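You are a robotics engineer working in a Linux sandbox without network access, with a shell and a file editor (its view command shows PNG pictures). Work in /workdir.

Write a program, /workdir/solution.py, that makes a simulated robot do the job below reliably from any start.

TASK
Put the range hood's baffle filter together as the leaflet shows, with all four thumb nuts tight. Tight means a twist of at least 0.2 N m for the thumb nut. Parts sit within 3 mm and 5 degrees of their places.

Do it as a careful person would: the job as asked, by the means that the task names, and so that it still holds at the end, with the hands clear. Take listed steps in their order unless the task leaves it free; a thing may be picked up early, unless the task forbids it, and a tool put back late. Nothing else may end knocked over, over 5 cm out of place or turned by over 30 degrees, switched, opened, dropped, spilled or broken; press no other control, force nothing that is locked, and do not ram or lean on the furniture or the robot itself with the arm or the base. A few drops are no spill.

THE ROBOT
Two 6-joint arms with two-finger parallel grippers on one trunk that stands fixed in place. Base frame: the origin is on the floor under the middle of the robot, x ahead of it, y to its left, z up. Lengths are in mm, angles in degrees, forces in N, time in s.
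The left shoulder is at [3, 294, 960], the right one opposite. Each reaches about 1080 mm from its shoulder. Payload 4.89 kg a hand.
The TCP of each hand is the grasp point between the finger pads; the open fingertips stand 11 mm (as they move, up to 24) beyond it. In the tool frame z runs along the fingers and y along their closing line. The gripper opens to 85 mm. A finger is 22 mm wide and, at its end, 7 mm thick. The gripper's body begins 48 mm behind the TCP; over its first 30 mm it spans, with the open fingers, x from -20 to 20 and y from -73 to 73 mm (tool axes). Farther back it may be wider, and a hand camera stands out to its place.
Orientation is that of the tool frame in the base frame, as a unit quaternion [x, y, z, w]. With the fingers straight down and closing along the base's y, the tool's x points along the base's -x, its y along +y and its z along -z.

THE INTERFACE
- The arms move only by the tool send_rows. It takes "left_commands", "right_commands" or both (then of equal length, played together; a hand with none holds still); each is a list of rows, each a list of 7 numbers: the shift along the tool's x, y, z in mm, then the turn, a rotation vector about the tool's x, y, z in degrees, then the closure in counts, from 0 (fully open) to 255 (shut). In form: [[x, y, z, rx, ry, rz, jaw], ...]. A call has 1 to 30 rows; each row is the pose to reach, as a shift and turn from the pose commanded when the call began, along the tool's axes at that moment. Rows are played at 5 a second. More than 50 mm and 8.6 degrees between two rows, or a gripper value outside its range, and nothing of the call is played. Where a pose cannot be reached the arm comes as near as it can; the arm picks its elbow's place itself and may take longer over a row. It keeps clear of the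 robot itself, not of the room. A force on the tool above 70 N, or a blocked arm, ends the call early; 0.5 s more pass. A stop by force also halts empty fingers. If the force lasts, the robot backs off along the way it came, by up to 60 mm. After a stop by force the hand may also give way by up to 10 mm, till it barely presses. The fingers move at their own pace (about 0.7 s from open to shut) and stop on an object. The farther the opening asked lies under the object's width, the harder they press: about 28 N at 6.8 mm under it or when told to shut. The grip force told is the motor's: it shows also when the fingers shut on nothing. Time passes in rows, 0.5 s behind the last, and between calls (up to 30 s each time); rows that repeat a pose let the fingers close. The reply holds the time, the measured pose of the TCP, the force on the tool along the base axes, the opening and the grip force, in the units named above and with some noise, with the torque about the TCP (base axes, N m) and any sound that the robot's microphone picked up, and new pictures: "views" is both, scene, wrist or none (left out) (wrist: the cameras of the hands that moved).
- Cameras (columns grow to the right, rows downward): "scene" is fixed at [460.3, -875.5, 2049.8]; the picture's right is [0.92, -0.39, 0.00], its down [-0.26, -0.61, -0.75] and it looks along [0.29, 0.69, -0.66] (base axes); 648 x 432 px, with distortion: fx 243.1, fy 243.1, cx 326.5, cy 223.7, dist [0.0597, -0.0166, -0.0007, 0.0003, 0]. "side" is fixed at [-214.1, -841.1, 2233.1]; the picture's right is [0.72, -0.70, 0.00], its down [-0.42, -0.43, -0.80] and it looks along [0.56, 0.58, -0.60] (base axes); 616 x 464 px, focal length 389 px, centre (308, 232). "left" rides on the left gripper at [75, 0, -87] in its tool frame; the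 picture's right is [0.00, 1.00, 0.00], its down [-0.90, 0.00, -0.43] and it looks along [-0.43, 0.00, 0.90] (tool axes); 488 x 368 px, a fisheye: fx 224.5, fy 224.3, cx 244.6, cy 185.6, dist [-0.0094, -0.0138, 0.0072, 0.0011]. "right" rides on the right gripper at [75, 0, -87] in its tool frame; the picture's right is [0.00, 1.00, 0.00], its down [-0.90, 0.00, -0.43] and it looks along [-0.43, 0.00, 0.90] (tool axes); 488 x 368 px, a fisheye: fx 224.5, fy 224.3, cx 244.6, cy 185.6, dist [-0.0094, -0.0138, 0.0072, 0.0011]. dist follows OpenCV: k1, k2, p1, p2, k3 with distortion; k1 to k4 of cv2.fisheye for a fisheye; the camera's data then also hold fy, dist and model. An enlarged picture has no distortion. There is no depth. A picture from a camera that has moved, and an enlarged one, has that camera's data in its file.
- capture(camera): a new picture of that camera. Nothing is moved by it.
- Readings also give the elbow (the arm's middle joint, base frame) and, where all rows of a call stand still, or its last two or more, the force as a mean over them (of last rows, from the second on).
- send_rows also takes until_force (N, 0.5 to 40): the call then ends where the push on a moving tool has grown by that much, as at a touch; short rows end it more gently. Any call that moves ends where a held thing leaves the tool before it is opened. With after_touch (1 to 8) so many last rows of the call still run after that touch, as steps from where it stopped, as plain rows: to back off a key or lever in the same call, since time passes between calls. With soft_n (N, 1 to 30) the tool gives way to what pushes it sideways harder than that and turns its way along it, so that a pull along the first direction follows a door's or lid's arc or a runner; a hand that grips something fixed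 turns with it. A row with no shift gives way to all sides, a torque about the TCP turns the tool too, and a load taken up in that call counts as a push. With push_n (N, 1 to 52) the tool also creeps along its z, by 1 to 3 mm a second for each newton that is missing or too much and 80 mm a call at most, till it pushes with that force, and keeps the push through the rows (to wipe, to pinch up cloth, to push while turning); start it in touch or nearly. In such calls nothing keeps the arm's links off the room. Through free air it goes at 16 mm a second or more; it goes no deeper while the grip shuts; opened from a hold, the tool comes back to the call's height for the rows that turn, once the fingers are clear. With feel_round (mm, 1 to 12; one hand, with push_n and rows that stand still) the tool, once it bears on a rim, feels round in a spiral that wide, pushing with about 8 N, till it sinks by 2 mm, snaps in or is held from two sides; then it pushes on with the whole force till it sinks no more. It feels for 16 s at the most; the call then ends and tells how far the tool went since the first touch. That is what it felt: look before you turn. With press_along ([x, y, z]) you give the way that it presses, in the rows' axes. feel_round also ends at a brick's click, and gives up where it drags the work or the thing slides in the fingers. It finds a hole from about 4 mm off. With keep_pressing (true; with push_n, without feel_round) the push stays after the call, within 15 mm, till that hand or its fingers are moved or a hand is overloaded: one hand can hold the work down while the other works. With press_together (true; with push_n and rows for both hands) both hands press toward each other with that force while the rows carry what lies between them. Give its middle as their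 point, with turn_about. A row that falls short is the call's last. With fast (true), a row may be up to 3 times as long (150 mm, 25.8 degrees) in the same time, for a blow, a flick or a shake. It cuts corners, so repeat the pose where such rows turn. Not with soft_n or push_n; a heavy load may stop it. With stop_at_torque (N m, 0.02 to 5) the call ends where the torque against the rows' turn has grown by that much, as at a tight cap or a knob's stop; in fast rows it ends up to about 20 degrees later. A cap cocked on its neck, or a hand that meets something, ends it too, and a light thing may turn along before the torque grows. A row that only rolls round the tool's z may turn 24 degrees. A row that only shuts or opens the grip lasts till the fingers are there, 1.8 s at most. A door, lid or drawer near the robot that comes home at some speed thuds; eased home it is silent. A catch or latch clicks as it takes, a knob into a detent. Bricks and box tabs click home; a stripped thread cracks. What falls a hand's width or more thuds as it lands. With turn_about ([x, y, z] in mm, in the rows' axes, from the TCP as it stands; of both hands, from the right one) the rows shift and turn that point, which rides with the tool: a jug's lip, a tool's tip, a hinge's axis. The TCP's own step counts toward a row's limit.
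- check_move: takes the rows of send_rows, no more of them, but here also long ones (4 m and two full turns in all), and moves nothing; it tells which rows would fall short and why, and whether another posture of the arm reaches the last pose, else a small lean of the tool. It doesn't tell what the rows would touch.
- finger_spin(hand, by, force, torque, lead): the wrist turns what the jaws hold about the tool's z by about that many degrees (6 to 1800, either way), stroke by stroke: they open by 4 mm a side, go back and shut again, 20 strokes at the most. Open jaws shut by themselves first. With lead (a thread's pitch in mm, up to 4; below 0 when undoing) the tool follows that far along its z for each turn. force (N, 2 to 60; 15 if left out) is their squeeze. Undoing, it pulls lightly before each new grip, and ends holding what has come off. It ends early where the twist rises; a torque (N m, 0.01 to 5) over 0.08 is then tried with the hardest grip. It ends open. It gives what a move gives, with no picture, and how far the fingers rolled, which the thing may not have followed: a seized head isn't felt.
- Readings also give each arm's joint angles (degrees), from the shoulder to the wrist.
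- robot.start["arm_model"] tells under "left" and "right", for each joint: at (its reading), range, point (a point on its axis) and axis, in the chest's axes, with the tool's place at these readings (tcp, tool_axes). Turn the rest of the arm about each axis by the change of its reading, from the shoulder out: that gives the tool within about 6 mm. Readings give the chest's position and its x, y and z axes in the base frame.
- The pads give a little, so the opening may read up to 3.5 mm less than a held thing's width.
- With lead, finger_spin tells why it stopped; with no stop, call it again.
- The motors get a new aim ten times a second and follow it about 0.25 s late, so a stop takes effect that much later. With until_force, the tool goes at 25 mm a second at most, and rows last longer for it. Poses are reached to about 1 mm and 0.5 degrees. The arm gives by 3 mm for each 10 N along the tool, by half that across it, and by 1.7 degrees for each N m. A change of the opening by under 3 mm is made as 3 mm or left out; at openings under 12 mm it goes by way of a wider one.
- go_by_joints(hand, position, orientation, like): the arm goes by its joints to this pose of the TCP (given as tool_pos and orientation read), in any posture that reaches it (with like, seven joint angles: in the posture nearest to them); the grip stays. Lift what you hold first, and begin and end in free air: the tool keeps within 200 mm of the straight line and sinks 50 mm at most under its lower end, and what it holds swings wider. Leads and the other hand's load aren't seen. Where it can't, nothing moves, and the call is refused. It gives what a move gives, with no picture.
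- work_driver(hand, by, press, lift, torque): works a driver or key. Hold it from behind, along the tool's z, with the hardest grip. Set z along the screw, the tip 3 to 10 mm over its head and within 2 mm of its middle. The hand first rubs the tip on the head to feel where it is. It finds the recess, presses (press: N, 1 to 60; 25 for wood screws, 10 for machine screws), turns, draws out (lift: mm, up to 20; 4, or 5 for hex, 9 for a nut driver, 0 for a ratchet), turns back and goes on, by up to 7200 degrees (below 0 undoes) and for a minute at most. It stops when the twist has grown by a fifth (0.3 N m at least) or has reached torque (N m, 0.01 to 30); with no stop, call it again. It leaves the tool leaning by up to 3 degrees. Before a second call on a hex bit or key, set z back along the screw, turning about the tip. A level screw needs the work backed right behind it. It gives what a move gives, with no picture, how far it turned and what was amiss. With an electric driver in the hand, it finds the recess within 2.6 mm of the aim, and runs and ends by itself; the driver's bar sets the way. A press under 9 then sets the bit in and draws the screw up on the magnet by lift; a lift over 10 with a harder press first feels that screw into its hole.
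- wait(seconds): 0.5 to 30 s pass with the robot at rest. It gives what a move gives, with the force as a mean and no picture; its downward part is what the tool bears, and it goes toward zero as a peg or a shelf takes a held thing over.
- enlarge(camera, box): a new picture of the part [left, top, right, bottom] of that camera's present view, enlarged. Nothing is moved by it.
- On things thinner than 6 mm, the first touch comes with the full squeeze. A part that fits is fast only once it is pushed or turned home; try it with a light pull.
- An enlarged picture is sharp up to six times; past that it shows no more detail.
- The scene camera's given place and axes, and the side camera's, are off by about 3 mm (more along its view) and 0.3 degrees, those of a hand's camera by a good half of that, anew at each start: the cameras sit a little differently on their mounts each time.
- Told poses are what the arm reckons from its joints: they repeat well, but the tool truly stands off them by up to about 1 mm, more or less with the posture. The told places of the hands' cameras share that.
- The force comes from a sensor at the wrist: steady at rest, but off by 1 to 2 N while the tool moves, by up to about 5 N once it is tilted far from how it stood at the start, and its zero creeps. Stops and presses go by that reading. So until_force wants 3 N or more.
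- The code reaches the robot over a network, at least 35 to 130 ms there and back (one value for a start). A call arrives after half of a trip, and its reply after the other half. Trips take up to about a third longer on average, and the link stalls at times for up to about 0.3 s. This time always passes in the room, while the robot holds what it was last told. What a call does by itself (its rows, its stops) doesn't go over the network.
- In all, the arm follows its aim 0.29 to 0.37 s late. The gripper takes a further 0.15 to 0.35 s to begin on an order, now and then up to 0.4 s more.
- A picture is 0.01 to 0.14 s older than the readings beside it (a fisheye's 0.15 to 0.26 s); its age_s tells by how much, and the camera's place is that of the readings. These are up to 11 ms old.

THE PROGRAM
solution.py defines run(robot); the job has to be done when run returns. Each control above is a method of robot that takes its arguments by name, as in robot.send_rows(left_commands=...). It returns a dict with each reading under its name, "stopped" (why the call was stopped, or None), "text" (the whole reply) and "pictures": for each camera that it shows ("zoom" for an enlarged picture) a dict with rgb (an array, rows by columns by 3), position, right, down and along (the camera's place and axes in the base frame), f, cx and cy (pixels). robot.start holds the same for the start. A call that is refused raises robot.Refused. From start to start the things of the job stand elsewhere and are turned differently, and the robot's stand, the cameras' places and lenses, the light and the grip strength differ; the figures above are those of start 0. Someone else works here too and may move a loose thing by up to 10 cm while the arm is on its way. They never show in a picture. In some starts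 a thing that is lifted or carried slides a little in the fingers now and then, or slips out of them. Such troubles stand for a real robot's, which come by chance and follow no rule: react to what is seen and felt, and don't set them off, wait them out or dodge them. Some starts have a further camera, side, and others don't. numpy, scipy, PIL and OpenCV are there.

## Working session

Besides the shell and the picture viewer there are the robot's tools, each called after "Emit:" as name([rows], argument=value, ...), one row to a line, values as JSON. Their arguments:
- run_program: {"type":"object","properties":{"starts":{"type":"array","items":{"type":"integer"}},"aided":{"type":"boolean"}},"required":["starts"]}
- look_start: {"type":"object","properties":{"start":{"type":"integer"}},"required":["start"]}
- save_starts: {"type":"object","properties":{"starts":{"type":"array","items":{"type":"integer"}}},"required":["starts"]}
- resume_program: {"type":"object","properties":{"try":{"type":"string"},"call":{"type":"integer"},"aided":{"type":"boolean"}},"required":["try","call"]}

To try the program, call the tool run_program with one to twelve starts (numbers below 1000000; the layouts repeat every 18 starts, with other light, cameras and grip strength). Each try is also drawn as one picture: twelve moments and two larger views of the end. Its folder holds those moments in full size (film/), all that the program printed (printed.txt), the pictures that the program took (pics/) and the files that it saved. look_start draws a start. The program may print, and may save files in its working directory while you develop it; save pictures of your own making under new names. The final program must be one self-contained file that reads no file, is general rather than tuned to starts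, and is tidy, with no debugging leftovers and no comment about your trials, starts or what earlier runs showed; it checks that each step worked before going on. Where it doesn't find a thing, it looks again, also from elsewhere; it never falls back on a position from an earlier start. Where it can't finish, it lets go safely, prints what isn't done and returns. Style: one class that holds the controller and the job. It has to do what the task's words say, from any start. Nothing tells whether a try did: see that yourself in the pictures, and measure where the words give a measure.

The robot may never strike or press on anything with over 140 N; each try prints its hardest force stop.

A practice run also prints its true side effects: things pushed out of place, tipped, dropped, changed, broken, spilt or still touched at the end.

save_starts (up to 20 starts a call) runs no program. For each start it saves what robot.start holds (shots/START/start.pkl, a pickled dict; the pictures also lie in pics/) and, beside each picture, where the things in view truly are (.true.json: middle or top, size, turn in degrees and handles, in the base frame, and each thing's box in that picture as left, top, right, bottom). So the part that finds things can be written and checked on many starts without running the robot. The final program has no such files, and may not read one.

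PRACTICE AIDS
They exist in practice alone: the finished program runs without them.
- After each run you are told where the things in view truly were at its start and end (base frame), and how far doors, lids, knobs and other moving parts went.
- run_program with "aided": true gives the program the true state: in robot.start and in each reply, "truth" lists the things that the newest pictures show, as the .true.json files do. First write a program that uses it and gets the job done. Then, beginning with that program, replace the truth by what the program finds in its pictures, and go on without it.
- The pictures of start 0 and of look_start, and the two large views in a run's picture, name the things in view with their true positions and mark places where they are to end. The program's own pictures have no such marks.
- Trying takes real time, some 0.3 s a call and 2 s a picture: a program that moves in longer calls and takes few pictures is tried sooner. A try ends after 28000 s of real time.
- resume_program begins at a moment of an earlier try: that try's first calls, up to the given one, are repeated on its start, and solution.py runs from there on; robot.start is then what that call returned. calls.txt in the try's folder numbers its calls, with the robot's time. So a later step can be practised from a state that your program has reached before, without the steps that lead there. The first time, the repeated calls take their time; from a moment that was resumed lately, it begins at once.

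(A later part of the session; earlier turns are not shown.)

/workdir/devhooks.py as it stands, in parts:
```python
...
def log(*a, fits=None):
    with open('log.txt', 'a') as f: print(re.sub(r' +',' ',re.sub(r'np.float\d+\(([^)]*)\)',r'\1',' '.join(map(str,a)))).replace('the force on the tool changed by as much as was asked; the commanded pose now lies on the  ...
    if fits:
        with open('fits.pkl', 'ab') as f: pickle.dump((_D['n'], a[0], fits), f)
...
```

Emit:
run_program(starts=[1,2,3,5,6,7,8,9,10,12,13,14], aided=true)

```text
start 1: the program ran to its end; ended at 1116 s after 395 calls; force stops 0; side effects: none; picture: runs/019_start1/film.png
truly, at the start (base frame, mm): filter frame middle [812.0, -198.0, 763.0], turned -91.0 degrees; grease trough middle [735.0, 6.0, 747.0], turned -91.0 degrees; grease trough middle [714.0, 101.0, 747.0], turned -101.0 degrees; grease trough middle [677.0, 180.0, 747.0], turned -84.0 degrees; grease trough middle [906.0, 176.0, 747.0], turned -75.0 degrees; grease trough middle [905.0, 82.0, 747.0], turned -95.0 degrees; baffle cover middle [694.0, -386.0, 747.0], turned -88.0 degrees; baffle cover middle [753.0, -477.0, 747.0], turned -115.0 degrees; baffle cover middle [908.0, -382.0, 747.0], turned -82.0 degrees; baffle cover middle [920.0, -593.0, 747.0], turned 91.0 degrees; clamp bar middle [606.0, -98.0, 744.0], turned 88.0 degrees; clamp bar middle [693.0, -183.0, 744.0], turned -90.0 degrees; thumb nut middle [713.0, -560.0, 748.0], turned -18.0 degrees; thumb nut middle [649.0, -296.0, 748.0], turned -14.0 degrees; thumb nut middle [1047.0, -470.0, 748.0], turned 70.0 degrees; thumb nut middle [641.0, -575.0, 748.0], turned -21.0 degrees
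truly, at the end (base frame, mm): filter frame middle [811.0, -198.0, 763.0], turned -91.0 degrees; grease trough middle [809.0, -291.0, 752.0], turned -91.0 degrees; grease trough middle [810.0, -245.0, 752.0], turned -92.0 degrees; grease trough middle [811.0, -199.0, 752.0], turned -91.0 degrees; grease trough middle [813.0, -152.0, 752.0], turned -91.0 degrees; grease trough middle [813.0, -106.0, 752.0], turned -91.0 degrees; baffle cover middle [812.0, -174.0, 759.0], turned -91.0 degrees; baffle cover middle [811.0, -221.0, 759.0], turned -91.0 degrees; baffle cover middle [814.0, -128.0, 759.0], turned -91.0 degrees; baffle cover middle [809.0, -268.0, 759.0], turned 89.0 degrees; clamp bar middle [879.0, -199.0, 771.0], turned 88.0 degrees; clamp bar middle [743.0, -196.0, 771.0], turned 88.0 degrees; thumb nut middle [740.0, -319.0, 783.0], turned 39.0 degrees; thumb nut middle [882.0, -77.0, 783.0], turned 35.0 degrees; thumb nut middle [876.0, -322.0, 783.0], turned 123.0 degrees; thumb nut middle [746.0, -74.0, 783.0], turned 35.0 degrees

start 2: the program ran to its end; ended at 1198 s after 425 calls; force stops 0; side effects: none; picture: runs/019_start2/film.png
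truly, at the start (base frame, mm): filter frame middle [886.0, -241.0, 763.0], turned -95.0 degrees; grease trough middle [773.0, -62.0, 747.0], turned -88.0 degrees; grease trough middle [750.0, 40.0, 747.0], turned -107.0 degrees; grease trough middle [858.0, 139.0, 747.0], turned 90.0 degrees; grease trough middle [941.0, -25.0, 747.0], turned -92.0 degrees; grease trough middle [1008.0, 59.0, 747.0], turned 91.0 degrees; baffle cover middle [760.0, -425.0, 747.0], turned -91.0 degrees; baffle cover middle [743.0, -509.0, 747.0], turned -88.0 degrees; baffle cover middle [962.0, -423.0, 747.0], turned -89.0 degrees; baffle cover middle [885.0, -564.0, 747.0], turned -172.0 degrees; clamp bar middle [699.0, -251.0, 744.0], turned -96.0 degrees; clamp bar middle [747.0, -247.0, 744.0], turned -90.0 degrees; thumb nut middle [997.0, -628.0, 748.0], turned 80.0 degrees; thumb nut middle [706.0, -620.0, 748.0], turned -163.0 degrees; thumb nut middle [717.0, -570.0, 748.0], turned -101.0 degrees; thumb nut middle [810.0, -566.0, 748.0], turned -171.0 degrees
truly, at the end (base frame, mm): filter frame middle [860.0, -249.0, 763.0], turned -81.0 degrees; grease trough middle [874.0, -341.0, 752.0], turned -81.0 degrees; grease trough middle [867.0, -295.0, 752.0], turned -81.0 degrees; grease trough middle [854.0, -204.0, 752.0], turned 99.0 degrees; grease trough middle [861.0, -249.0, 752.0], turned -81.0 degrees; grease trough middle [847.0, -158.0, 752.0], turned 99.0 degrees; baffle cover middle [864.0, -271.0, 759.0], turned -81.0 degrees; baffle cover middle [858.0, -226.0, 759.0], turned -81.0 degrees; baffle cover middle [850.0, -180.0, 759.0], turned -81.0 degrees; baffle cover middle [870.0, -317.0, 759.0], turned -81.0 degrees; clamp bar middle [928.0, -240.0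, 771.0], turned -82.0 degrees; clamp bar middle [793.0, -261.0, 771.0], turned -81.0 degrees; thumb nut middle [947.0, -360.0, 783.0], turned 139.0 degrees; thumb nut middle [774.0, -139.0, 783.0], turned -102.0 degrees; thumb nut middle [812.0, -381.0, 783.0], turned -41.0 degrees; thumb nut middle [909.0, -118.0, 783.0], turned -108.0 degrees

start 3: the program ran to its end; ended at 1153 s after 402 calls; force stops 0; side effects: none; picture: runs/019_start3/film.png
truly, at the start (base frame, mm): filter frame middle [822.0, -151.0, 763.0], turned -89.0 degrees; grease trough middle [716.0, 29.0, 747.0], turned -83.0 degrees; grease trough middle [716.0, 99.0, 747.0], turned -86.0 degrees; grease trough middle [695.0, 192.0, 747.0], turned -63.0 degrees; grease trough middle [889.0, 44.0, 747.0], turned -96.0 degrees; grease trough middle [924.0, 143.0, 747.0], turned -71.0 degrees; baffle cover middle [690.0, -333.0, 747.0], turned -86.0 degrees; baffle cover middle [700.0, -428.0, 747.0], turned -88.0 degrees; baffle cover middle [875.0, -325.0, 747.0], turned -88.0 degrees; baffle cover middle [896.0, -413.0, 747.0], turned -85.0 degrees; clamp bar middle [633.0, -152.0, 744.0], turned -100.0 degrees; clamp bar middle [708.0, -147.0, 744.0], turned -91.0 degrees; thumb nut middle [640.0, -545.0, 748.0], turned 107.0 degrees; thumb nut middle [929.0, -515.0, 748.0], turned -147.0 degrees; thumb nut middle [822.0, -511.0, 748.0], turned -131.0 degrees; thumb nut middle [718.0, -507.0, 748.0], turned 8.0 degrees
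truly, at the end (base frame, mm): filter frame middle [813.0, -154.0, 763.0], turned -85.0 degrees; grease trough middle [821.0, -246.0, 752.0], turned -85.0 degrees; grease trough middle [817.0, -200.0, 752.0], turned -85.0 degrees; grease trough middle [814.0, -153.0, 752.0], turned -85.0 degrees; grease trough middle [810.0, -108.0, 752.0], turned -85.0 degrees; grease trough middle [806.0, -62.0, 752.0], turned -85.0 degrees; baffle cover middle [808.0, -85.0, 759.0], turned -85.0 degrees; baffle cover middle [819.0, -223.0, 759.0], turned -85.0 degrees; baffle cover middle [812.0, -130.0, 759.0], turned -85.0 degrees; baffle cover middle [816.0, -176.0, 759.0], turned -85.0 degrees; clamp bar middle [881.0, -148.0, 771.0], turned -85.0 degrees; clamp bar middle [745.0, -160.0, 771.0], turned -85.0 degrees; thumb nut middle [891.0, -270.0, 783.0], turned 160.0 degrees; thumb nut middle [735.0, -37.0, 783.0], turned -78.0 degrees; thumb nut middle [871.0, -26.0, 783.0], turned -76.0 degrees; thumb nut middle [755.0, -282.0, 783.0], turned 64.0 degrees

start 5: the program ran to its end; ended at 639 s after 252 calls; force stops 0; side effects: none; picture: runs/019_start5/film.png
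truly, at the start (base frame, mm): filter frame middle [847.0, -175.0, 763.0], turned -89.0 degrees; grease trough middle [724.0, -2.0, 747.0], turned -87.0 degrees; grease trough middle [710.0, 62.0, 747.0], turned -92.0 degrees; grease trough middle [704.0, 133.0, 747.0], turned -98.0 degrees; grease trough middle [959.0, 98.0, 747.0], turned -179.0 degrees; grease trough middle [865.0, 110.0, 747.0], turned 24.0 degrees; baffle cover middle [776.0, -377.0, 747.0], turned -89.0 degrees; baffle cover middle [780.0, -454.0, 747.0], turned -88.0 degrees; baffle cover middle [805.0, -529.0, 747.0], turned 85.0 degrees; baffle cover middle [993.0, -497.0, 747.0], turned 58.0 degrees; clamp bar middle [620.0, -198.0, 744.0], turned -90.0 degrees; clamp bar middle [692.0, -204.0, 744.0], turned -100.0 degrees; thumb nut middle [667.0, -409.0, 748.0], turned 170.0 degrees; thumb nut middle [974.0, -378.0, 748.0], turned -93.0 degrees; thumb nut middle [642.0, -526.0, 748.0], turned -37.0 degrees; thumb nut middle [819.0, -590.0, 748.0], turned 7.0 degrees
truly, at the end (base frame, mm): filter frame middle [847.0, -175.0, 763.0], turned -89.0 degrees; grease trough middle [849.0, -266.0, 752.0], turned -89.0 degrees; grease trough middle [848.0, -221.0, 752.0], turned -89.0 degrees; grease trough middle [848.0, -175.0, 752.0], turned -89.0 degrees; grease trough middle [775.0, 18.0, 747.0], turned -91.0 degrees; grease trough middle [877.0, -131.0, 764.0], turned 93.0 degrees; baffle cover middle [776.0, -377.0, 747.0], turned -89.0 degrees; baffle cover middle [780.0, -454.0, 747.0], turned -88.0 degrees; baffle cover middle [805.0, -529.0, 747.0], turned 85.0 degrees; baffle cover middle [993.0, -497.0, 747.0], turned 58.0 degrees; clamp bar middle [620.0, -198.0, 744.0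], turned -90.0 degrees; clamp bar middle [692.0, -204.0, 744.0], turned -100.0 degrees; thumb nut middle [667.0, -409.0, 748.0], turned 170.0 degrees; thumb nut middle [974.0, -378.0, 748.0], turned -93.0 degrees; thumb nut middle [642.0, -526.0, 748.0], turned -37.0 degrees; thumb nut middle [819.0, -590.0, 748.0], turned 7.0 degrees
Not finished: a trough could not be seated.

start 6: the program ran to its end; ended at 1761 s after 670 calls; force stops 0; side effects: none; picture: runs/019_start6/film.png
truly, at the start (base frame, mm): filter frame middle [874.0, -135.0, 763.0], turned -89.0 degrees; grease trough middle [710.0, 45.0, 747.0], turned -89.0 degrees; grease trough middle [682.0, 117.0, 747.0], turned -101.0 degrees; grease trough middle [689.0, 222.0, 747.0], turned 78.0 degrees; grease trough middle [894.0, 51.0, 747.0], turned -86.0 degrees; grease trough middle [1017.0, 149.0, 747.0], turned 83.0 degrees; baffle cover middle [722.0, -325.0, 747.0], turned -91.0 degrees; baffle cover middle [717.0, -385.0, 747.0], turned -85.0 degrees; baffle cover middle [890.0, -325.0, 747.0], turned -88.0 degrees; baffle cover middle [943.0, -401.0, 747.0], turned -106.0 degrees; clamp bar middle [623.0, -135.0, 744.0], turned -88.0 degrees; clamp bar middle [735.0, -150.0, 744.0], turned -86.0 degrees; thumb nut middle [700.0, -448.0, 748.0], turned -10.0 degrees; thumb nut middle [628.0, -527.0, 748.0], turned 112.0 degrees; thumb nut middle [819.0, -446.0, 748.0], turned 129.0 degrees; thumb nut middle [605.0, -354.0, 748.0], turned 23.0 degrees
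truly, at the end (base frame, mm): filter frame middle [833.0, -152.0, 763.0], turned -74.0 degrees; grease trough middle [860.0, -240.0, 752.0], turned -74.0 degrees; grease trough middle [847.0, -196.0, 752.0], turned -74.0 degrees; grease trough middle [834.0, -152.0, 752.0], turned 106.0 degrees; grease trough middle [821.0, -108.0, 752.0], turned -74.0 degrees; grease trough middle [808.0, -63.0, 752.0], turned 106.0 degrees; baffle cover middle [828.0, -129.0, 759.0], turned -74.0 degrees; baffle cover middle [853.0, -217.0, 759.0], turned -74.0 degrees; baffle cover middle [815.0, -85.0, 759.0], turned -74.0 degrees; baffle cover middle [840.0, -173.0, 759.0], turned -74.0 degrees; clamp bar middle [899.0, -133.0, 771.0], turned 106.0 degrees; clamp bar middle [768.0, -172.0, 771.0], turned 107.0 degrees; thumb nut middle [826.0, 34.0, 748.0], turned -14.0 degrees; thumb nut middle [628.0, -527.0, 748.0], turned 112.0 degrees; thumb nut middle [605.0, -354.0, 748.0], turned 23.0 degrees; filter leaflet middle [1089.0, -133.0, 873.0], turned -91.0 degrees
truly, parts that move: end drawer slides from 0 (shut) to 360 (open) mm: 0 at the start, 0 to 0 on the way, 0 at the end
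Not finished: a nut could not be seated.

start 7: the program ran to its end; ended at 1125 s after 392 calls; force stops 0; side effects: none; picture: runs/019_start7/film.png
truly, at the start (base frame, mm): filter frame middle [849.0, -189.0, 763.0], turned -85.0 degrees; grease trough middle [719.0, -6.0, 747.0], turned -89.0 degrees; grease trough middle [747.0, 75.0, 747.0], turned -93.0 degrees; grease trough middle [698.0, 175.0, 747.0], turned -87.0 degrees; grease trough middle [915.0, 20.0, 747.0], turned -85.0 degrees; grease trough middle [928.0, 139.0, 747.0], turned 155.0 degrees; baffle cover middle [700.0, -379.0, 747.0], turned -93.0 degrees; baffle cover middle [646.0, -519.0, 747.0], turned 174.0 degrees; baffle cover middle [875.0, -376.0, 747.0], turned -84.0 degrees; baffle cover middle [877.0, -440.0, 747.0], turned -88.0 degrees; clamp bar middle [629.0, -192.0, 744.0], turned -93.0 degrees; clamp bar middle [707.0, -194.0, 744.0], turned -80.0 degrees; thumb nut middle [954.0, -567.0, 748.0], turned 80.0 degrees; thumb nut middle [844.0, -523.0, 748.0], turned 21.0 degrees; thumb nut middle [924.0, -494.0, 748.0], turned 129.0 degrees; thumb nut middle [723.0, -478.0, 748.0], turned -101.0 degrees
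truly, at the end (base frame, mm): filter frame middle [841.0, -193.0, 763.0], turned -80.0 degrees; grease trough middle [856.0, -285.0, 752.0], turned -80.0 degrees; grease trough middle [848.0, -239.0, 752.0], turned -80.0 degrees; grease trough middle [841.0, -193.0, 752.0], turned -80.0 degrees; grease trough middle [834.0, -148.0, 752.0], turned -81.0 degrees; grease trough middle [826.0, -102.0, 752.0], turned 99.0 degrees; baffle cover middle [838.0, -171.0, 759.0], turned -80.0 degrees; baffle cover middle [852.0, -261.0, 759.0], turned 99.0 degrees; baffle cover middle [830.0, -125.0, 759.0], turned -81.0 degrees; baffle cover middle [845.0, -215.0, 759.0], turned -81.0 degrees; clamp bar middle [907.0, -182.0, 771.0], turned -81.0 degrees; clamp bar middle [773.0, -206.0, 771.0], turned 100.0 degrees; thumb nut middle [928.0, -303.0, 783.0], turned 140.0 degrees; thumb nut middle [753.0, -84.0, 783.0], turned 83.0 degrees; thumb nut middle [794.0, -325.0, 783.0], turned -167.0 degrees; thumb nut middle [887.0, -61.0, 783.0], turned -40.0 degrees

start 8: the program ran to its end; ended at 1586 s after 430 calls; force stops 0; side effects: none; picture: runs/019_start8/film.png
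truly, at the start (base frame, mm): filter frame middle [817.0, -149.0, 763.0], turned -91.0 degrees; grease trough middle [683.0, 47.0, 747.0], turned -98.0 degrees; grease trough middle [710.0, 112.0, 747.0], turned -92.0 degrees; grease trough middle [889.0, 178.0, 747.0], turned 78.0 degrees; grease trough middle [861.0, 36.0, 747.0], turned -84.0 degrees; grease trough middle [890.0, 105.0, 747.0], turned -93.0 degrees; baffle cover middle [719.0, -322.0, 747.0], turned -89.0 degrees; baffle cover middle [748.0, -426.0, 747.0], turned -100.0 degrees; baffle cover middle [915.0, -333.0, 747.0], turned -94.0 degrees; baffle cover middle [974.0, -418.0, 747.0], turned -103.0 degrees; clamp bar middle [638.0, -133.0, 744.0], turned -87.0 degrees; clamp bar middle [701.0, -143.0, 744.0], turned -88.0 degrees; thumb nut middle [636.0, -397.0, 748.0], turned 88.0 degrees; thumb nut middle [735.0, -506.0, 748.0], turned 124.0 degrees; thumb nut middle [792.0, -535.0, 748.0], turned -55.0 degrees; thumb nut middle [861.0, -497.0, 748.0], turned -96.0 degrees
truly, at the end (base frame, mm): filter frame middle [805.0, -154.0, 763.0], turned -88.0 degrees; grease trough middle [807.0, -200.0, 752.0], turned -88.0 degrees; grease trough middle [805.0, -154.0, 752.0], turned -88.0 degrees; grease trough middle [803.0, -62.0, 752.0], turned 92.0 degrees; grease trough middle [808.0, -246.0, 752.0], turned -88.0 degrees; grease trough middle [804.0, -108.0, 752.0], turned -88.0 degrees; baffle cover middle [803.0, -84.0, 759.0], turned -88.0 degrees; baffle cover middle [806.0, -176.0, 759.0], turned -88.0 degrees; baffle cover middle [805.0, -130.0, 759.0], turned -88.0 degrees; baffle cover middle [807.0, -222.0, 759.0], turned -88.0 degrees; clamp bar middle [873.0, -151.0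, 771.0], turned 92.0 degrees; clamp bar middle [736.0, -157.0, 771.0], turned 92.0 degrees; thumb nut middle [733.0, -34.0, 783.0], turned 146.0 degrees; thumb nut middle [741.0, -278.0, 783.0], turned -175.0 degrees; thumb nut middle [877.0, -274.0, 783.0], turned 3.0 degrees; thumb nut middle [869.0, -29.0, 783.0], turned -46.0 degrees

start 9: the program ran to its end; ended at 1118 s after 392 calls; force stops 0; side effects: none; picture: runs/019_start9/film.png
truly, at the start (base frame, mm): filter frame middle [823.0, -190.0, 763.0], turned 97.0 degrees; grease trough middle [691.0, -7.0, 747.0], turned -90.0 degrees; grease trough middle [768.0, 53.0, 747.0], turned -91.0 degrees; grease trough middle [698.0, 167.0, 747.0], turned 54.0 degrees; grease trough middle [890.0, -5.0, 747.0], turned -88.0 degrees; grease trough middle [969.0, 136.0, 747.0], turned 47.0 degrees; baffle cover middle [710.0, -375.0, 747.0], turned -91.0 degrees; baffle cover middle [693.0, -436.0, 747.0], turned -85.0 degrees; baffle cover middle [883.0, -373.0, 747.0], turned -90.0 degrees; baffle cover middle [886.0, -435.0, 747.0], turned -93.0 degrees; clamp bar middle [616.0, -182.0, 744.0], turned -88.0 degrees; clamp bar middle [695.0, -207.0, 744.0], turned -93.0 degrees; thumb nut middle [867.0, -578.0, 748.0], turned 6.0 degrees; thumb nut middle [976.0, -496.0, 748.0], turned -79.0 degrees; thumb nut middle [874.0, -501.0, 748.0], turned 160.0 degrees; thumb nut middle [621.0, -556.0, 748.0], turned 65.0 degrees
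truly, at the end (base frame, mm): filter frame middle [823.0, -190.0, 763.0], turned 97.0 degrees; grease trough middle [834.0, -281.0, 752.0], turned -83.0 degrees; grease trough middle [829.0, -236.0, 752.0], turned -83.0 degrees; grease trough middle [817.0, -145.0, 752.0], turned 97.0 degrees; grease trough middle [823.0, -190.0, 752.0], turned -83.0 degrees; grease trough middle [812.0, -98.0, 752.0], turned 97.0 degrees; baffle cover middle [826.0, -213.0, 759.0], turned -83.0 degrees; baffle cover middle [831.0, -258.0, 759.0], turned -83.0 degrees; baffle cover middle [815.0, -120.0, 759.0], turned -83.0 degrees; baffle cover middle [820.0, -167.0, 759.0], turned -83.0 degrees; clamp bar middle [890.0, -181.0, 771.0], turned 97.0 degrees; clamp bar middle [755.0, -198.0, 771.0], turned -83.0 degrees; thumb nut middle [770.0, -320.0, 783.0], turned 65.0 degrees; thumb nut middle [905.0, -304.0, 783.0], turned -16.0 degrees; thumb nut middle [876.0, -60.0, 783.0], turned -141.0 degrees; thumb nut middle [741.0, -76.0, 783.0], turned 124.0 degrees

start 10: the program ran to its end; ended at 1149 s after 399 calls; force stops 0; side effects: none; picture: runs/019_start10/film.png
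truly, at the start (base frame, mm): filter frame middle [817.0, -190.0, 763.0], turned -89.0 degrees; grease trough middle [716.0, 0.0, 747.0], turned -96.0 degrees; grease trough middle [712.0, 74.0, 747.0], turned -88.0 degrees; grease trough middle [660.0, 180.0, 747.0], turned -41.0 degrees; grease trough middle [890.0, -5.0, 747.0], turned -88.0 degrees; grease trough middle [894.0, 97.0, 747.0], turned 66.0 degrees; baffle cover middle [720.0, -387.0, 747.0], turned -79.0 degrees; baffle cover middle [687.0, -516.0, 747.0], turned -154.0 degrees; baffle cover middle [890.0, -375.0, 747.0], turned -88.0 degrees; baffle cover middle [907.0, -525.0, 747.0], turned -11.0 degrees; clamp bar middle [619.0, -199.0, 744.0], turned -86.0 degrees; clamp bar middle [697.0, -196.0, 744.0], turned -92.0 degrees; thumb nut middle [831.0, -547.0, 748.0], turned -171.0 degrees; thumb nut middle [839.0, -604.0, 748.0], turned -162.0 degrees; thumb nut middle [992.0, -500.0, 748.0], turned -36.0 degrees; thumb nut middle [1065.0, -413.0, 748.0], turned 127.0 degrees
truly, at the end (base frame, mm): filter frame middle [815.0, -190.0, 763.0], turned -89.0 degrees; grease trough middle [816.0, -282.0, 752.0], turned -90.0 degrees; grease trough middle [816.0, -237.0, 752.0], turned -89.0 degrees; grease trough middle [815.0, -144.0, 752.0], turned -89.0 degrees; grease trough middle [816.0, -190.0, 752.0], turned -89.0 degrees; grease trough middle [814.0, -98.0, 752.0], turned 91.0 degrees; baffle cover middle [815.0, -167.0, 759.0], turned -89.0 degrees; baffle cover middle [817.0, -213.0, 759.0], turned -89.0 degrees; baffle cover middle [815.0, -121.0, 759.0], turned -89.0 degrees; baffle cover middle [816.0, -258.0, 759.0], turned -89.0 degrees; clamp bar middle [884.0, -188.0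, 771.0], turned 91.0 degrees; clamp bar middle [748.0, -191.0, 771.0], turned -89.0 degrees; thumb nut middle [882.0, -67.0, 783.0], turned -110.0 degrees; thumb nut middle [749.0, -313.0, 783.0], turned -71.0 degrees; thumb nut middle [885.0, -312.0, 783.0], turned 6.0 degrees; thumb nut middle [746.0, -68.0, 783.0], turned 162.0 degrees

start 12: the program ran to its end; ended at 1324 s after 468 calls; force stops 0; side effects: none; picture: runs/019_start12/film.png
truly, at the start (base frame, mm): filter frame middle [823.0, -187.0, 763.0], turned -91.0 degrees; grease trough middle [710.0, -5.0, 747.0], turned -89.0 degrees; grease trough middle [710.0, 62.0, 747.0], turned -92.0 degrees; grease trough middle [700.0, 152.0, 747.0], turned -84.0 degrees; grease trough middle [907.0, -3.0, 747.0], turned -100.0 degrees; grease trough middle [919.0, 107.0, 747.0], turned 96.0 degrees; baffle cover middle [640.0, -309.0, 747.0], turned -180.0 degrees; baffle cover middle [702.0, -431.0, 747.0], turned -94.0 degrees; baffle cover middle [905.0, -384.0, 747.0], turned -88.0 degrees; baffle cover middle [890.0, -469.0, 747.0], turned -85.0 degrees; clamp bar middle [609.0, -60.0, 744.0], turned -92.0 degrees; clamp bar middle [698.0, -187.0, 744.0], turned -88.0 degrees; thumb nut middle [715.0, -492.0, 748.0], turned -134.0 degrees; thumb nut middle [936.0, -531.0, 748.0], turned -85.0 degrees; thumb nut middle [727.0, -359.0, 748.0], turned -5.0 degrees; thumb nut middle [1033.0, -487.0, 748.0], turned -64.0 degrees
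truly, at the end (base frame, mm): filter frame middle [638.0, 80.0, 763.0], turned -101.0 degrees; grease trough middle [621.0, -10.0, 752.0], turned -101.0 degrees; grease trough middle [630.0, 35.0, 752.0], turned -101.0 degrees; grease trough middle [639.0, 80.0, 752.0], turned -101.0 degrees; grease trough middle [648.0, 125.0, 752.0], turned -101.0 degrees; grease trough middle [657.0, 171.0, 752.0], turned 79.0 degrees; baffle cover middle [625.0, 13.0, 759.0], turned -101.0 degrees; baffle cover middle [643.0, 103.0, 759.0], turned -101.0 degrees; baffle cover middle [652.0, 148.0, 759.0], turned -101.0 degrees; baffle cover middle [634.0, 58.0, 759.0], turned -101.0 degrees; clamp bar middle [705.0, 67.0, 771.0], turned -102.0 degrees; clamp bar middle [570.0, 93.0, 771.0], turned 79.0 degrees; thumb nut middle [729.0, 187.0, 783.0], turned -95.0 degrees; thumb nut middle [595.0, 213.0, 783.0], turned -30.0 degrees; thumb nut middle [547.0, -27.0, 783.0], turned 25.0 degrees; thumb nut middle [680.0, -54.0, 783.0], turned -69.0 degrees

start 13: the program ran to its end; ended at 390 s after 164 calls; force stops 0; side effects: none; picture: runs/019_start13/film.png
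truly, at the start (base frame, mm): filter frame middle [858.0, -179.0, 763.0], turned -94.0 degrees; grease trough middle [710.0, -5.0, 747.0], turned -89.0 degrees; grease trough middle [889.0, 32.0, 747.0], turned 69.0 degrees; grease trough middle [700.0, 199.0, 747.0], turned -80.0 degrees; grease trough middle [916.0, 189.0, 747.0], turned -106.0 degrees; grease trough middle [737.0, 116.0, 747.0], turned 89.0 degrees; baffle cover middle [692.0, -375.0, 747.0], turned -86.0 degrees; baffle cover middle [695.0, -522.0, 747.0], turned -4.0 degrees; baffle cover middle [861.0, -372.0, 747.0], turned -85.0 degrees; baffle cover middle [901.0, -443.0, 747.0], turned -93.0 degrees; clamp bar middle [635.0, -178.0, 744.0], turned -85.0 degrees; clamp bar middle [692.0, -202.0, 744.0], turned -86.0 degrees; thumb nut middle [637.0, -506.0, 748.0], turned -177.0 degrees; thumb nut middle [883.0, -518.0, 748.0], turned -149.0 degrees; thumb nut middle [817.0, -563.0, 748.0], turned -127.0 degrees; thumb nut middle [943.0, -594.0, 748.0], turned -114.0 degrees
truly, at the end (base frame, mm): filter frame middle [858.0, -179.0, 763.0], turned -94.0 degrees; grease trough middle [852.0, -270.0, 752.0], turned -94.0 degrees; grease trough middle [857.0, -179.0, 752.0], turned 86.0 degrees; grease trough middle [860.0, -133.0, 752.0], turned -94.0 degrees; grease trough middle [916.0, 189.0, 747.0], turned -106.0 degrees; grease trough middle [855.0, -225.0, 752.0], turned 86.0 degrees; baffle cover middle [692.0, -375.0, 747.0], turned -86.0 degrees; baffle cover middle [695.0, -522.0, 747.0], turned -4.0 degrees; baffle cover middle [861.0, -372.0, 747.0], turned -85.0 degrees; baffle cover middle [901.0, -443.0, 747.0], turned -93.0 degrees; clamp bar middle [635.0, -178.0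, 744.0], turned -85.0 degrees; clamp bar middle [692.0, -202.0, 744.0], turned -86.0 degrees; thumb nut middle [637.0, -506.0, 748.0], turned -177.0 degrees; thumb nut middle [883.0, -518.0, 748.0], turned -149.0 degrees; thumb nut middle [817.0, -563.0, 748.0], turned -127.0 degrees; thumb nut middle [943.0, -594.0, 748.0], turned -114.0 degrees
Not finished: a trough could not be seated.

start 14: the program ran to its end; ended at 1168 s after 379 calls; force stops 0; side effects: none; picture: runs/019_start14/film.png
truly, at the start (base frame, mm): filter frame middle [840.0, -190.0, 763.0], turned -80.0 degrees; grease trough middle [685.0, -1.0, 747.0], turned -95.0 degrees; grease trough middle [678.0, 66.0, 747.0], turned -92.0 degrees; grease trough middle [685.0, 191.0, 747.0], turned -86.0 degrees; grease trough middle [934.0, 148.0, 747.0], turned -70.0 degrees; grease trough middle [878.0, -1.0, 747.0], turned -93.0 degrees; baffle cover middle [689.0, -379.0, 747.0], turned -92.0 degrees; baffle cover middle [709.0, -486.0, 747.0], turned 137.0 degrees; baffle cover middle [897.0, -376.0, 747.0], turned -91.0 degrees; baffle cover middle [961.0, -456.0, 747.0], turned -67.0 degrees; clamp bar middle [649.0, -187.0, 744.0], turned -95.0 degrees; clamp bar middle [701.0, -176.0, 744.0], turned -88.0 degrees; thumb nut middle [848.0, -580.0, 748.0], turned 87.0 degrees; thumb nut middle [827.0, -497.0, 748.0], turned -53.0 degrees; thumb nut middle [746.0, -591.0, 748.0], turned 10.0 degrees; thumb nut middle [902.0, -564.0, 748.0], turned -143.0 degrees
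truly, at the end (base frame, mm): filter frame middle [840.0, -190.0, 763.0], turned -80.0 degrees; grease trough middle [856.0, -281.0, 752.0], turned -80.0 degrees; grease trough middle [848.0, -236.0, 752.0], turned -80.0 degrees; grease trough middle [832.0, -145.0, 752.0], turned -80.0 degrees; grease trough middle [823.0, -99.0, 752.0], turned -79.0 degrees; grease trough middle [839.0, -191.0, 752.0], turned -80.0 degrees; baffle cover middle [836.0, -168.0, 759.0], turned -80.0 degrees; baffle cover middle [851.0, -258.0, 759.0], turned 100.0 degrees; baffle cover middle [828.0, -121.0, 759.0], turned -79.0 degrees; baffle cover middle [844.0, -212.0, 759.0], turned -80.0 degrees; clamp bar middle [906.0, -177.0, 771.0], turned -80.0 degrees; clamp bar middle [772.0, -202.0, 771.0], turned 100.0 degrees; thumb nut middle [928.0, -299.0, 783.0], turned 170.0 degrees; thumb nut middle [751.0, -82.0, 783.0], turned 80.0 degrees; thumb nut middle [795.0, -323.0, 783.0], turned -74.0 degrees; filter leaflet middle [1108.0, -155.0, 873.0], turned -84.0 degrees
```

```bash
cd /workdir; cat > sm.py <<'E'
import sys,glob,re
for run in sorted(glob.glob(f'/workdir/runs/{sys.argv[1]}*'),key=lambda r:int(r.split('start')[-1])):
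    out=[];view=0
    try: L=open(run+'/log.txt').read().split('\n')
    except FileNotFoundError: continue
    for l in L:
        w=l.split()
        if not w: continue
        if w[0]=='view': view=int(w[1])
        if w[0]=='CHECKPOINT': out.append(f'|{w[1]}')
        elif w[0]=='pick': out.append(('L' if w[1]=='left' else '')+('p' if 'True' in l else 'r'))
        elif w[0]=='insert': out.append('i%.0f'%float(re.search(r'short (\S+)',l).group(1)))
        elif w[0]=='TROUBLE': out.append(f'TROUBLE@{view}')
        elif w[0]=='feel' and abs(float(w[1]))>1: out.append('f'+w[1])
        elif w[0]=='pull': out.append('PULL')
        elif w[0]=='spin': out.append('s'+re.search(r'rolled: (\S+?)\.',l).group(1)+('' if 'torque asked' in l else '?'))
        elif w[0]=='under' and float(w[1])<.4: out.append('u'+w[1])
        elif w[0]=='stroke' and 'None' not in l: out.append('STROKESTOP')
        elif w[0]=='NOTE': out.append('<'+' '.join(w[1:])+f'@{view}>')
        if re.search("sound|heard|microphone",l,re.I): out.append(f'SOUND@{view}')
        if w[0]=='move' and 'None' not in l and 'TOUCH' not in l: out.append(f'STOP@{view}')
    print(run.split('/')[-1],' '.join(out))
E
python3 sm.py 019
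```

```text
019_start1 |0 p i0 |1 p i3 |2 p i3 |3 Lr STOP@24 Lr p i4 |4 p i21 i11 i4 |5 p i-0 |6 p i4 |7 p i1 |8 p i2 |9 p i-0 |10 p i-1 |11 p i5 s291 |12 p i6 s285 |13 p i6 s271 |14 r p i5 s285 |15
019_start2 |0 p i0 |1 p i22 i18 i5 |2 p i10 i17 i10 i7 |3 p i12 i7 i4 |4 Lr p u0.07 p i0 |5 p STOP@44 p i1 |6 p i4 |7 p i3 |8 p i3 |9 p i-1 |10 p i0 |11 PULL p i6 s274 |12 p i6 s270 |13 p i6 s273 |14 r p i6 s270 |15
019_start3 |0 p i0 |1 p i3 |2 p i6 |3 p u0.2 p i4 |4 Lr p STOP@33 TROUBLE@34 p i3 |5 p i-0 |6 p i3 |7 p i2 |8 p i2 |9 p i0 |10 p STOP@61 p STOP@64 p i-1 |11 PULL p i6 s290 |12 p i7 s280 |13 p i6 s265 |14 p i6 s279 |15
019_start5 |0 p i0 |1 p i4 |2 p i4 |3 Lr p u0.11 Lr STOP@28 STOP@29 p i6 |4 Lr u0.37 Lr STOP@36 STOP@37 Lr Lr STOP@40 STOP@41 Lr u0.38 Lr STOP@48 STOP@49 Lr u0.37 p i14 i14 i15 i9 i9 TROUBLE@59 p i10 i11 i12 i15 i17 TROUBLE@68 p i11 i13 i14 i9 i11 TROUBLE@77
019_start6 |0 p i0 |1 p i10 i11 i10 i11 i8 |2 p i4 |3 p i3 |4 Lr p i4 |5 p i0 |6 p i2 |7 p i3 |8 p i3 |9 p i-0 |10 PULL p i-2 |11 PULL p i6 s400? s400? s400? s400? s400? s400? s400? TROUBLE@74 p u0.08 p i15 i15 i15 i15 i15 TROUBLE@86 p i15 i15 i15 i15 i15 TROUBLE@95 p i15 i15 i15 i15 i15 TROUBLE@104 p i14 i14 i14 i14 i14 TROUBLE@113 p i15 i14 i15 i15 i15 TROUBLE@122 p i15 i15 i15 i15 i15 TROUBLE@131 p i15 i15 i15 i15 i15 TROUBLE@140 p i15 i15 i15 i15 i15 TROUBLE@149 p i15 i15 i15 i15 i15 TROUBLE@158 p i15 i15 i15 i15 i15 TROUBLE@167 p i15 i15 i15 i15 i14 TROUBLE@176
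019_start7 |0 p i11 i1 |1 p i4 |2 p i11 i7 |3 p i3 |4 Lr p i3 |5 p i7 i1 |6 p i3 |7 p i3 |8 p u0.15 p i3 |9 p i-0 |10 p i-2 |11 PULL p i6 s274 |12 p i6 s271 |13 p i6 s274 |14 p i5 s270 |15
019_start8 |0 p i0 |1 p i7 |2 p i3 |3 Lr p i4 |4 Lr p i11 i11 i10 i16 i8 |5 p i-0 |6 p i3 |7 p i3 |8 p i3 |9 p i-0 |10 p i-1 |11 PULL PULL p i5 s400? s278 |12 p i6 s400? s400? s274 |13 p i5 s400? s400? s400? s246 |14 p i6 s400? s400? s400? s274 |15
019_start9 |0 p i-0 |1 p i4 |2 p i3 |3 p i11 i17 i5 |4 Lr p i4 |5 p i1 |6 p i4 |7 p i3 |8 p i3 |9 p i-0 |10 p i-1 |11 p i7 s275 |12 p i5 s272 |13 p i6 s275 |14 r u0.09 r p i6 s283 |15
019_start10 |0 p i0 |1 p i4 |2 p i22 i3 |3 p i4 |4 Lr p i4 |5 p i-0 |6 p i3 |7 p i1 |8 p i3 |9 p i-0 |10 p i1 |11 p i6 s292 |12 p i7 s282 |13 r STOP@67 r p i6 s267 |14 r p i6 s282 |15
019_start12 |0 p i0 |1 p i3 |2 p i1 |3 p i3 |4 Lr p i4 |5 p i1 |6 p i3 |7 p i3 |8 p i1 |9 p i-1 |10 p i4 i10 i21 i18 i22 TROUBLE@60 p i18 i19 i18 i18 i19 TROUBLE@73 p i-1 |11 PULL p STOP@82 p i6 s289 |12 p i7 s273 f-1.1 |13 p i6 s279 |14 r p i6 s273 |15
019_start13 |0 p i1 |1 p i4 |2 p i17 i10 i8 |3 p i9 i1 |4 Lr Lr Lr Lr Lr Lr Lr Lr Lr Lr Lr Lr Lr Lr
019_start14 |0 p i0 |1 p i3 |2 p i14 i10 i8 |3 p i3 |4 Lr p i3 |5 p i0 |6 p i2 |7 p i4 |8 p i3 |9 p i-1 |10 p i-1 |11 p i6 s400? s257 |12 p i7 s272 |13 p i6 s400? s258 |14 p i6 s272 |15
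```

```bash
cd /workdir && for s in 1 2 3 5 10 12; do echo == $s; grep -n "^ move" runs/019_start$s/log.txt | grep -v "None\|TOUCH" | cut -c1-420 | head -4; done; echo; awk '/CHECKPOINT 4/,0' runs/019_start13/log.txt | cut -c1-200 | head -34
```

```text
== 1
207: move left [819.3 44.2 830.3 -0. 0. ] miss [ 0.21 0.86 0.4 -0.46 0.23 0.11] F [-0.7, 0.4, 0.4] T [-0.06, -0.07, 0.0] w 27.5 0.2 stopped in row 6 (left hand): the held thing left the tool; the commanded pose is now the measured one 207.5 
== 2
374: move right [ 759.4 -424. 830.4 -1. 0. ] miss [-0.21 0.13 0.8 -0. -0.11 0.06] F [-0.2, 1.7, 0.4] T [-0.24, -0.02, -0.01] w 27.3 0.1 stopped in row 5 (right hand): the held thing left the tool; the commanded pose is now the measured one 367.4 
== 3
273: move right [820.1 -58. 830.4 0.9 0. ] miss [ 0.97 5.58 0.3 0. -0.34 0.28] F [1.4, 0.4, -0.8] T [-0.05, 0.23, 0.03] w 27.6 0.0 stopped in row 6 (right hand): the held thing left the tool; the commanded pose is now the measured one 283.7 
520: move right [ 625.6 -197.3 827.2 80.4 0. ] miss [-0.09 -0.31 -0.36 -0.17 -0.14 0.16] F [0.5, 0.1, -0.5] T [0.01, 0.07, -0.01] w 8.4 0.1 stopped in row 5 (right hand): the held thing left the tool; the commanded pose is now the measured one 513.9 
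536: move right [ 622.4 -206.3 827.2 79.7 -0. ] miss [-0.41 -0.18 9.64 0.16 -0.05 -0.04] F [0.5, -0.1, -1.0] T [0.01, 0.07, -0.01] w 7.6 0.0 stopped in row 5 (right hand): the held thing left the tool; the commanded pose is now the measured one 534.9 
== 5
227: move left [959.1 104.9 791.5 -89. 33. ] miss [-23.46 0.44 -37.34 -1.43 -0.06 1.01] F [1.5, -1.5, 1.5] T [0.3, 0.18, -0.09] w 43.9 0.1 stopped in row 4 (left hand): the arm was blocked (forearm on something outside); the commanded pose is now the measured one 255.5 
230: move left [959.1 104.9 769.5 -89. 33. ] miss [-35.55 1.74 -55.36 -1.45 -0.04 0.93] F [1.6, -1.4, 2.5] T [0.38, 0.2, -0.12] w 43.9 0.0 stopped in row 9 (left hand): the arm was blocked (forearm on something outside); the commanded pose is now the measured one 258.8 
283: move left [958.6 104.9 791.5 -89.2 33. ] miss [-22.05 0.3 -33.85 -1.53 -0.12 1.13] F [1.8, -1.5, 1.4] T [0.3, 0.22, -0.11] w 44.4 0.0 stopped in row 5 (left hand): the arm was blocked (forearm on something outside); the commanded pose is now the measured one 329.4 
286: move left [958.6 104.9 769.5 -89.2 33. ] miss [-28.94 5.5 -44.51 -1.68 -0.12 1.18] F [0.3, -0.8, 5.2] T [0.45, 0.12, -0.04] w 44.4 0.2 stopped in row 9 (left hand): the arm was blocked (forearm on something outside); the commanded pose is now the measured one 332.0 
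== 10
646: move right [ 990.4 -500.2 829.7 0. 6. ] miss [-0.44 -0.15 -0.51 0.22 0.12 -0.11] F [0.1, -0.6, -1.5] T [0.1, 0.01, 0.02] w 16.1 0.0 stopped in row 5 (right hand): the held thing left the tool; the commanded pose is now the measured one 821.8 
== 12
711: move right [ 726.4 -359.7 829.1 -0. 0. ] miss [ 0.04 -0.16 -0.06 -0. 0. -0.25] F [0.3, -0.4, -0.4] T [0.04, 0.04, 0.0] w 15.7 0.0 stopped in row 5 (right hand): the held thing left the tool; the commanded pose is now the measured one 725.5 

CHECKPOINT 4 clock 242.1 [('cover', 695, -520, 1.0), ('cover', 692, -374, 0.98), ('nut', 639, -504, 0.89), ('cover', 901, -441, 1.0), ('nut', 818, -560, 0.93), ('nut', 883, -516, 0.92), ('nut', 945, -
 move right [ 520. -480. 1030. -0. 0.] miss [ 1.2 -0.7 1.7 -0.23 -0.23 0.34] F [0.2, 0.1, 0.5] T [0.02, 0.06, 0.01] w 0.0 23.2 None 246.5 
 move left [931.1 182.8 864.4 -15.6 0. ] miss [ 0.16 -1.09 -0.3 -0.13 -0.1 0.16] F [-0.1, 0.1, -0.3] T [-0.01, -0.01, 0.0] w 85.2 0.1 None 251.2 
 view 30
 seen trough 0.99 0.51 [916.72 188.32 741.85 0.01 0.01 -15.8 ]
pick left trough (0, -22, 0, 0) False 66.1 [916.72 188.32 739.4 0. 0. -15.8 ]
 move left [936. 182.9 823.3 -15.8 0. ] miss [-0.32 -0.59 -0.1 -0.02 -0.11 0.3 ] F [-0.2, 0.2, 0.0] T [-0.04, -0.01, 0.0] w 44.4 0.0 None 254.0 
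 move left [937.9 182.3 790.3 -15.8 0. ] miss [ 0.16 -0.49 0.1 -0.02 -0.11 0.3 ] F [-0.4, 0.4, 0.1] T [-0.07, -0.07, 0.02] w 44.4 0.0 None 255.8 
 view 31
 under 0.62 [ 0.2 0.04 0.97 -0. -0.04 -0.07]
 move left [937.9 182.3 768.3 -15.8 0. ] miss [-0.79 -0.54 -5.1 -0.18 -0.44 -0.17] F [-0.4, 0.2, 0.1] T [-0.05, -0.05, 0.0] w 44.4 0.1 None 257.5 
 move left [932.7 183.2 864.4 -15.6 0.4] miss [ 0.85 0.63 4.99 -0.02 0.32 0. ] F [0.1, 0.3, -1.0] T [-0.05, 0.01, -0.01] w 44.4 0.1 None 258.8 
 move left [930.2 184.4 864.4 -15.8 0. ] miss [-0.34 -0.34 0.5 0.16 0.32 0.3 ] F [0.1, 0.4, -0.5] T [-0.06, 0.02, 0.0] w 85.2 0.1 None 260.6 
 view 32
 seen trough 0.98 0.5 [916.57 188.7 741.07 0. 0.01 -15.81]
pick left trough (0, -22, 0, 0) False 66.1 [916.57 188.7 739.4 0. 0. -15.81]
 move left [937.7 182.7 823.3 -15.8 0. ] miss [-0.21 -0.15 -0.9 -0.02 -0.11 -0.07] F [0.1, -0.2, 0.0] T [0.01, 0.01, 0.0] w 44.4 0.1 None 263.6 
 move left [937.7 182.7 790.3 -15.8 0. ] miss [ 0.33 -0.1 0. -0.03 -0.23 -0.07] F [-0.6, 0.0, -0.3] T [-0.02, -0.09, 0.0] w 44.4 0.1 None 265.3 
 view 33
 under 0.62 [ 0.36 -0.31 1.1 0. -0.05 -0.08]
 move left [937.7 182.7 768.3 -15.8 0. ] miss [-0.84 -0.91 -3.6 0.08 -0.24 -0.07] F [-0.1, 0.0, 0.0] T [-0.01, -0.01, 0.01] w 44.4 0.0 None 267.0 
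 move left [930.2 184.5 864.4 -15.8 0.1] miss [ 0.03 0.14 1.4 0.24 0.15 -0.05] F [0.1, 0.0, -0.7] T [0.0, 0.02, -0.01] w 44.4 0.1 None 268.3 
 move left [930. 184.8 864.4 -15.8 0. ] miss [-0.25 -0.23 1.3 0.24 0.08 -0.07] F [0.0, 0.2, 0.3] T [-0.03, 0.0, -0.01] w 85.2 0.1 None 270.1 
 view 34
 seen trough 0.98 0.49 [916.59 188.61 740.91 0. 0.01 -15.87]
pick left trough (0, -22, 0, 0) False 66.1 [916.59 188.61 739.4 0. 0. -15.87]
 move left [937.7 182.6 823.3 -15.9 0. ] miss [-0.03 0.43 0.2 0.15 0.21 0.35] F [0.0, -0.1, -0.1] T [0.0, 0.01, 0.0] w 44.0 0.0 None 273.1 
 move left [937.7 182.6 790.3 -15.9 0. ] miss [-0.08 -0.07 0.7 0.15 0.21 0.35] F [0.1, 0.1, -0.2] T [-0.03, 0.02, 0.01] w 44.0 0.1 None 274.8 
 view 35
 under 0.61 [ 0.22 -0.2 1.36 0.01 -0.07 0.01]
 move left [937.7 182.6 768.3 -15.9 0. ] miss [-0.87 0.05 -4.2 0.1 -0.13 -0.12] F [-0.3, 0.4, -0.1] T [-0.08, -0.03, 0.0] w 44.0 0.1 None 276.6 
 move left [930.3 184.6 864.4 -15.8 0. ] miss [-0.59 -0.17 2. -0.32 0.2 -0.09] F [0.1, 0.4, -0.6] T [-0.07, 0.02, 0.0] w 44.0 0.1 None 277.9 
 move left [930. 184.7 864.4 -15.9 0. ] miss [ 0.13 -0.74 0.7 -0.32 0.16 -0.12] F [0.0, 0.0, -0.3] T [-0.01, -0.01, -0.01] w 84.8 0.1 None 279.7 
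 view 36
```

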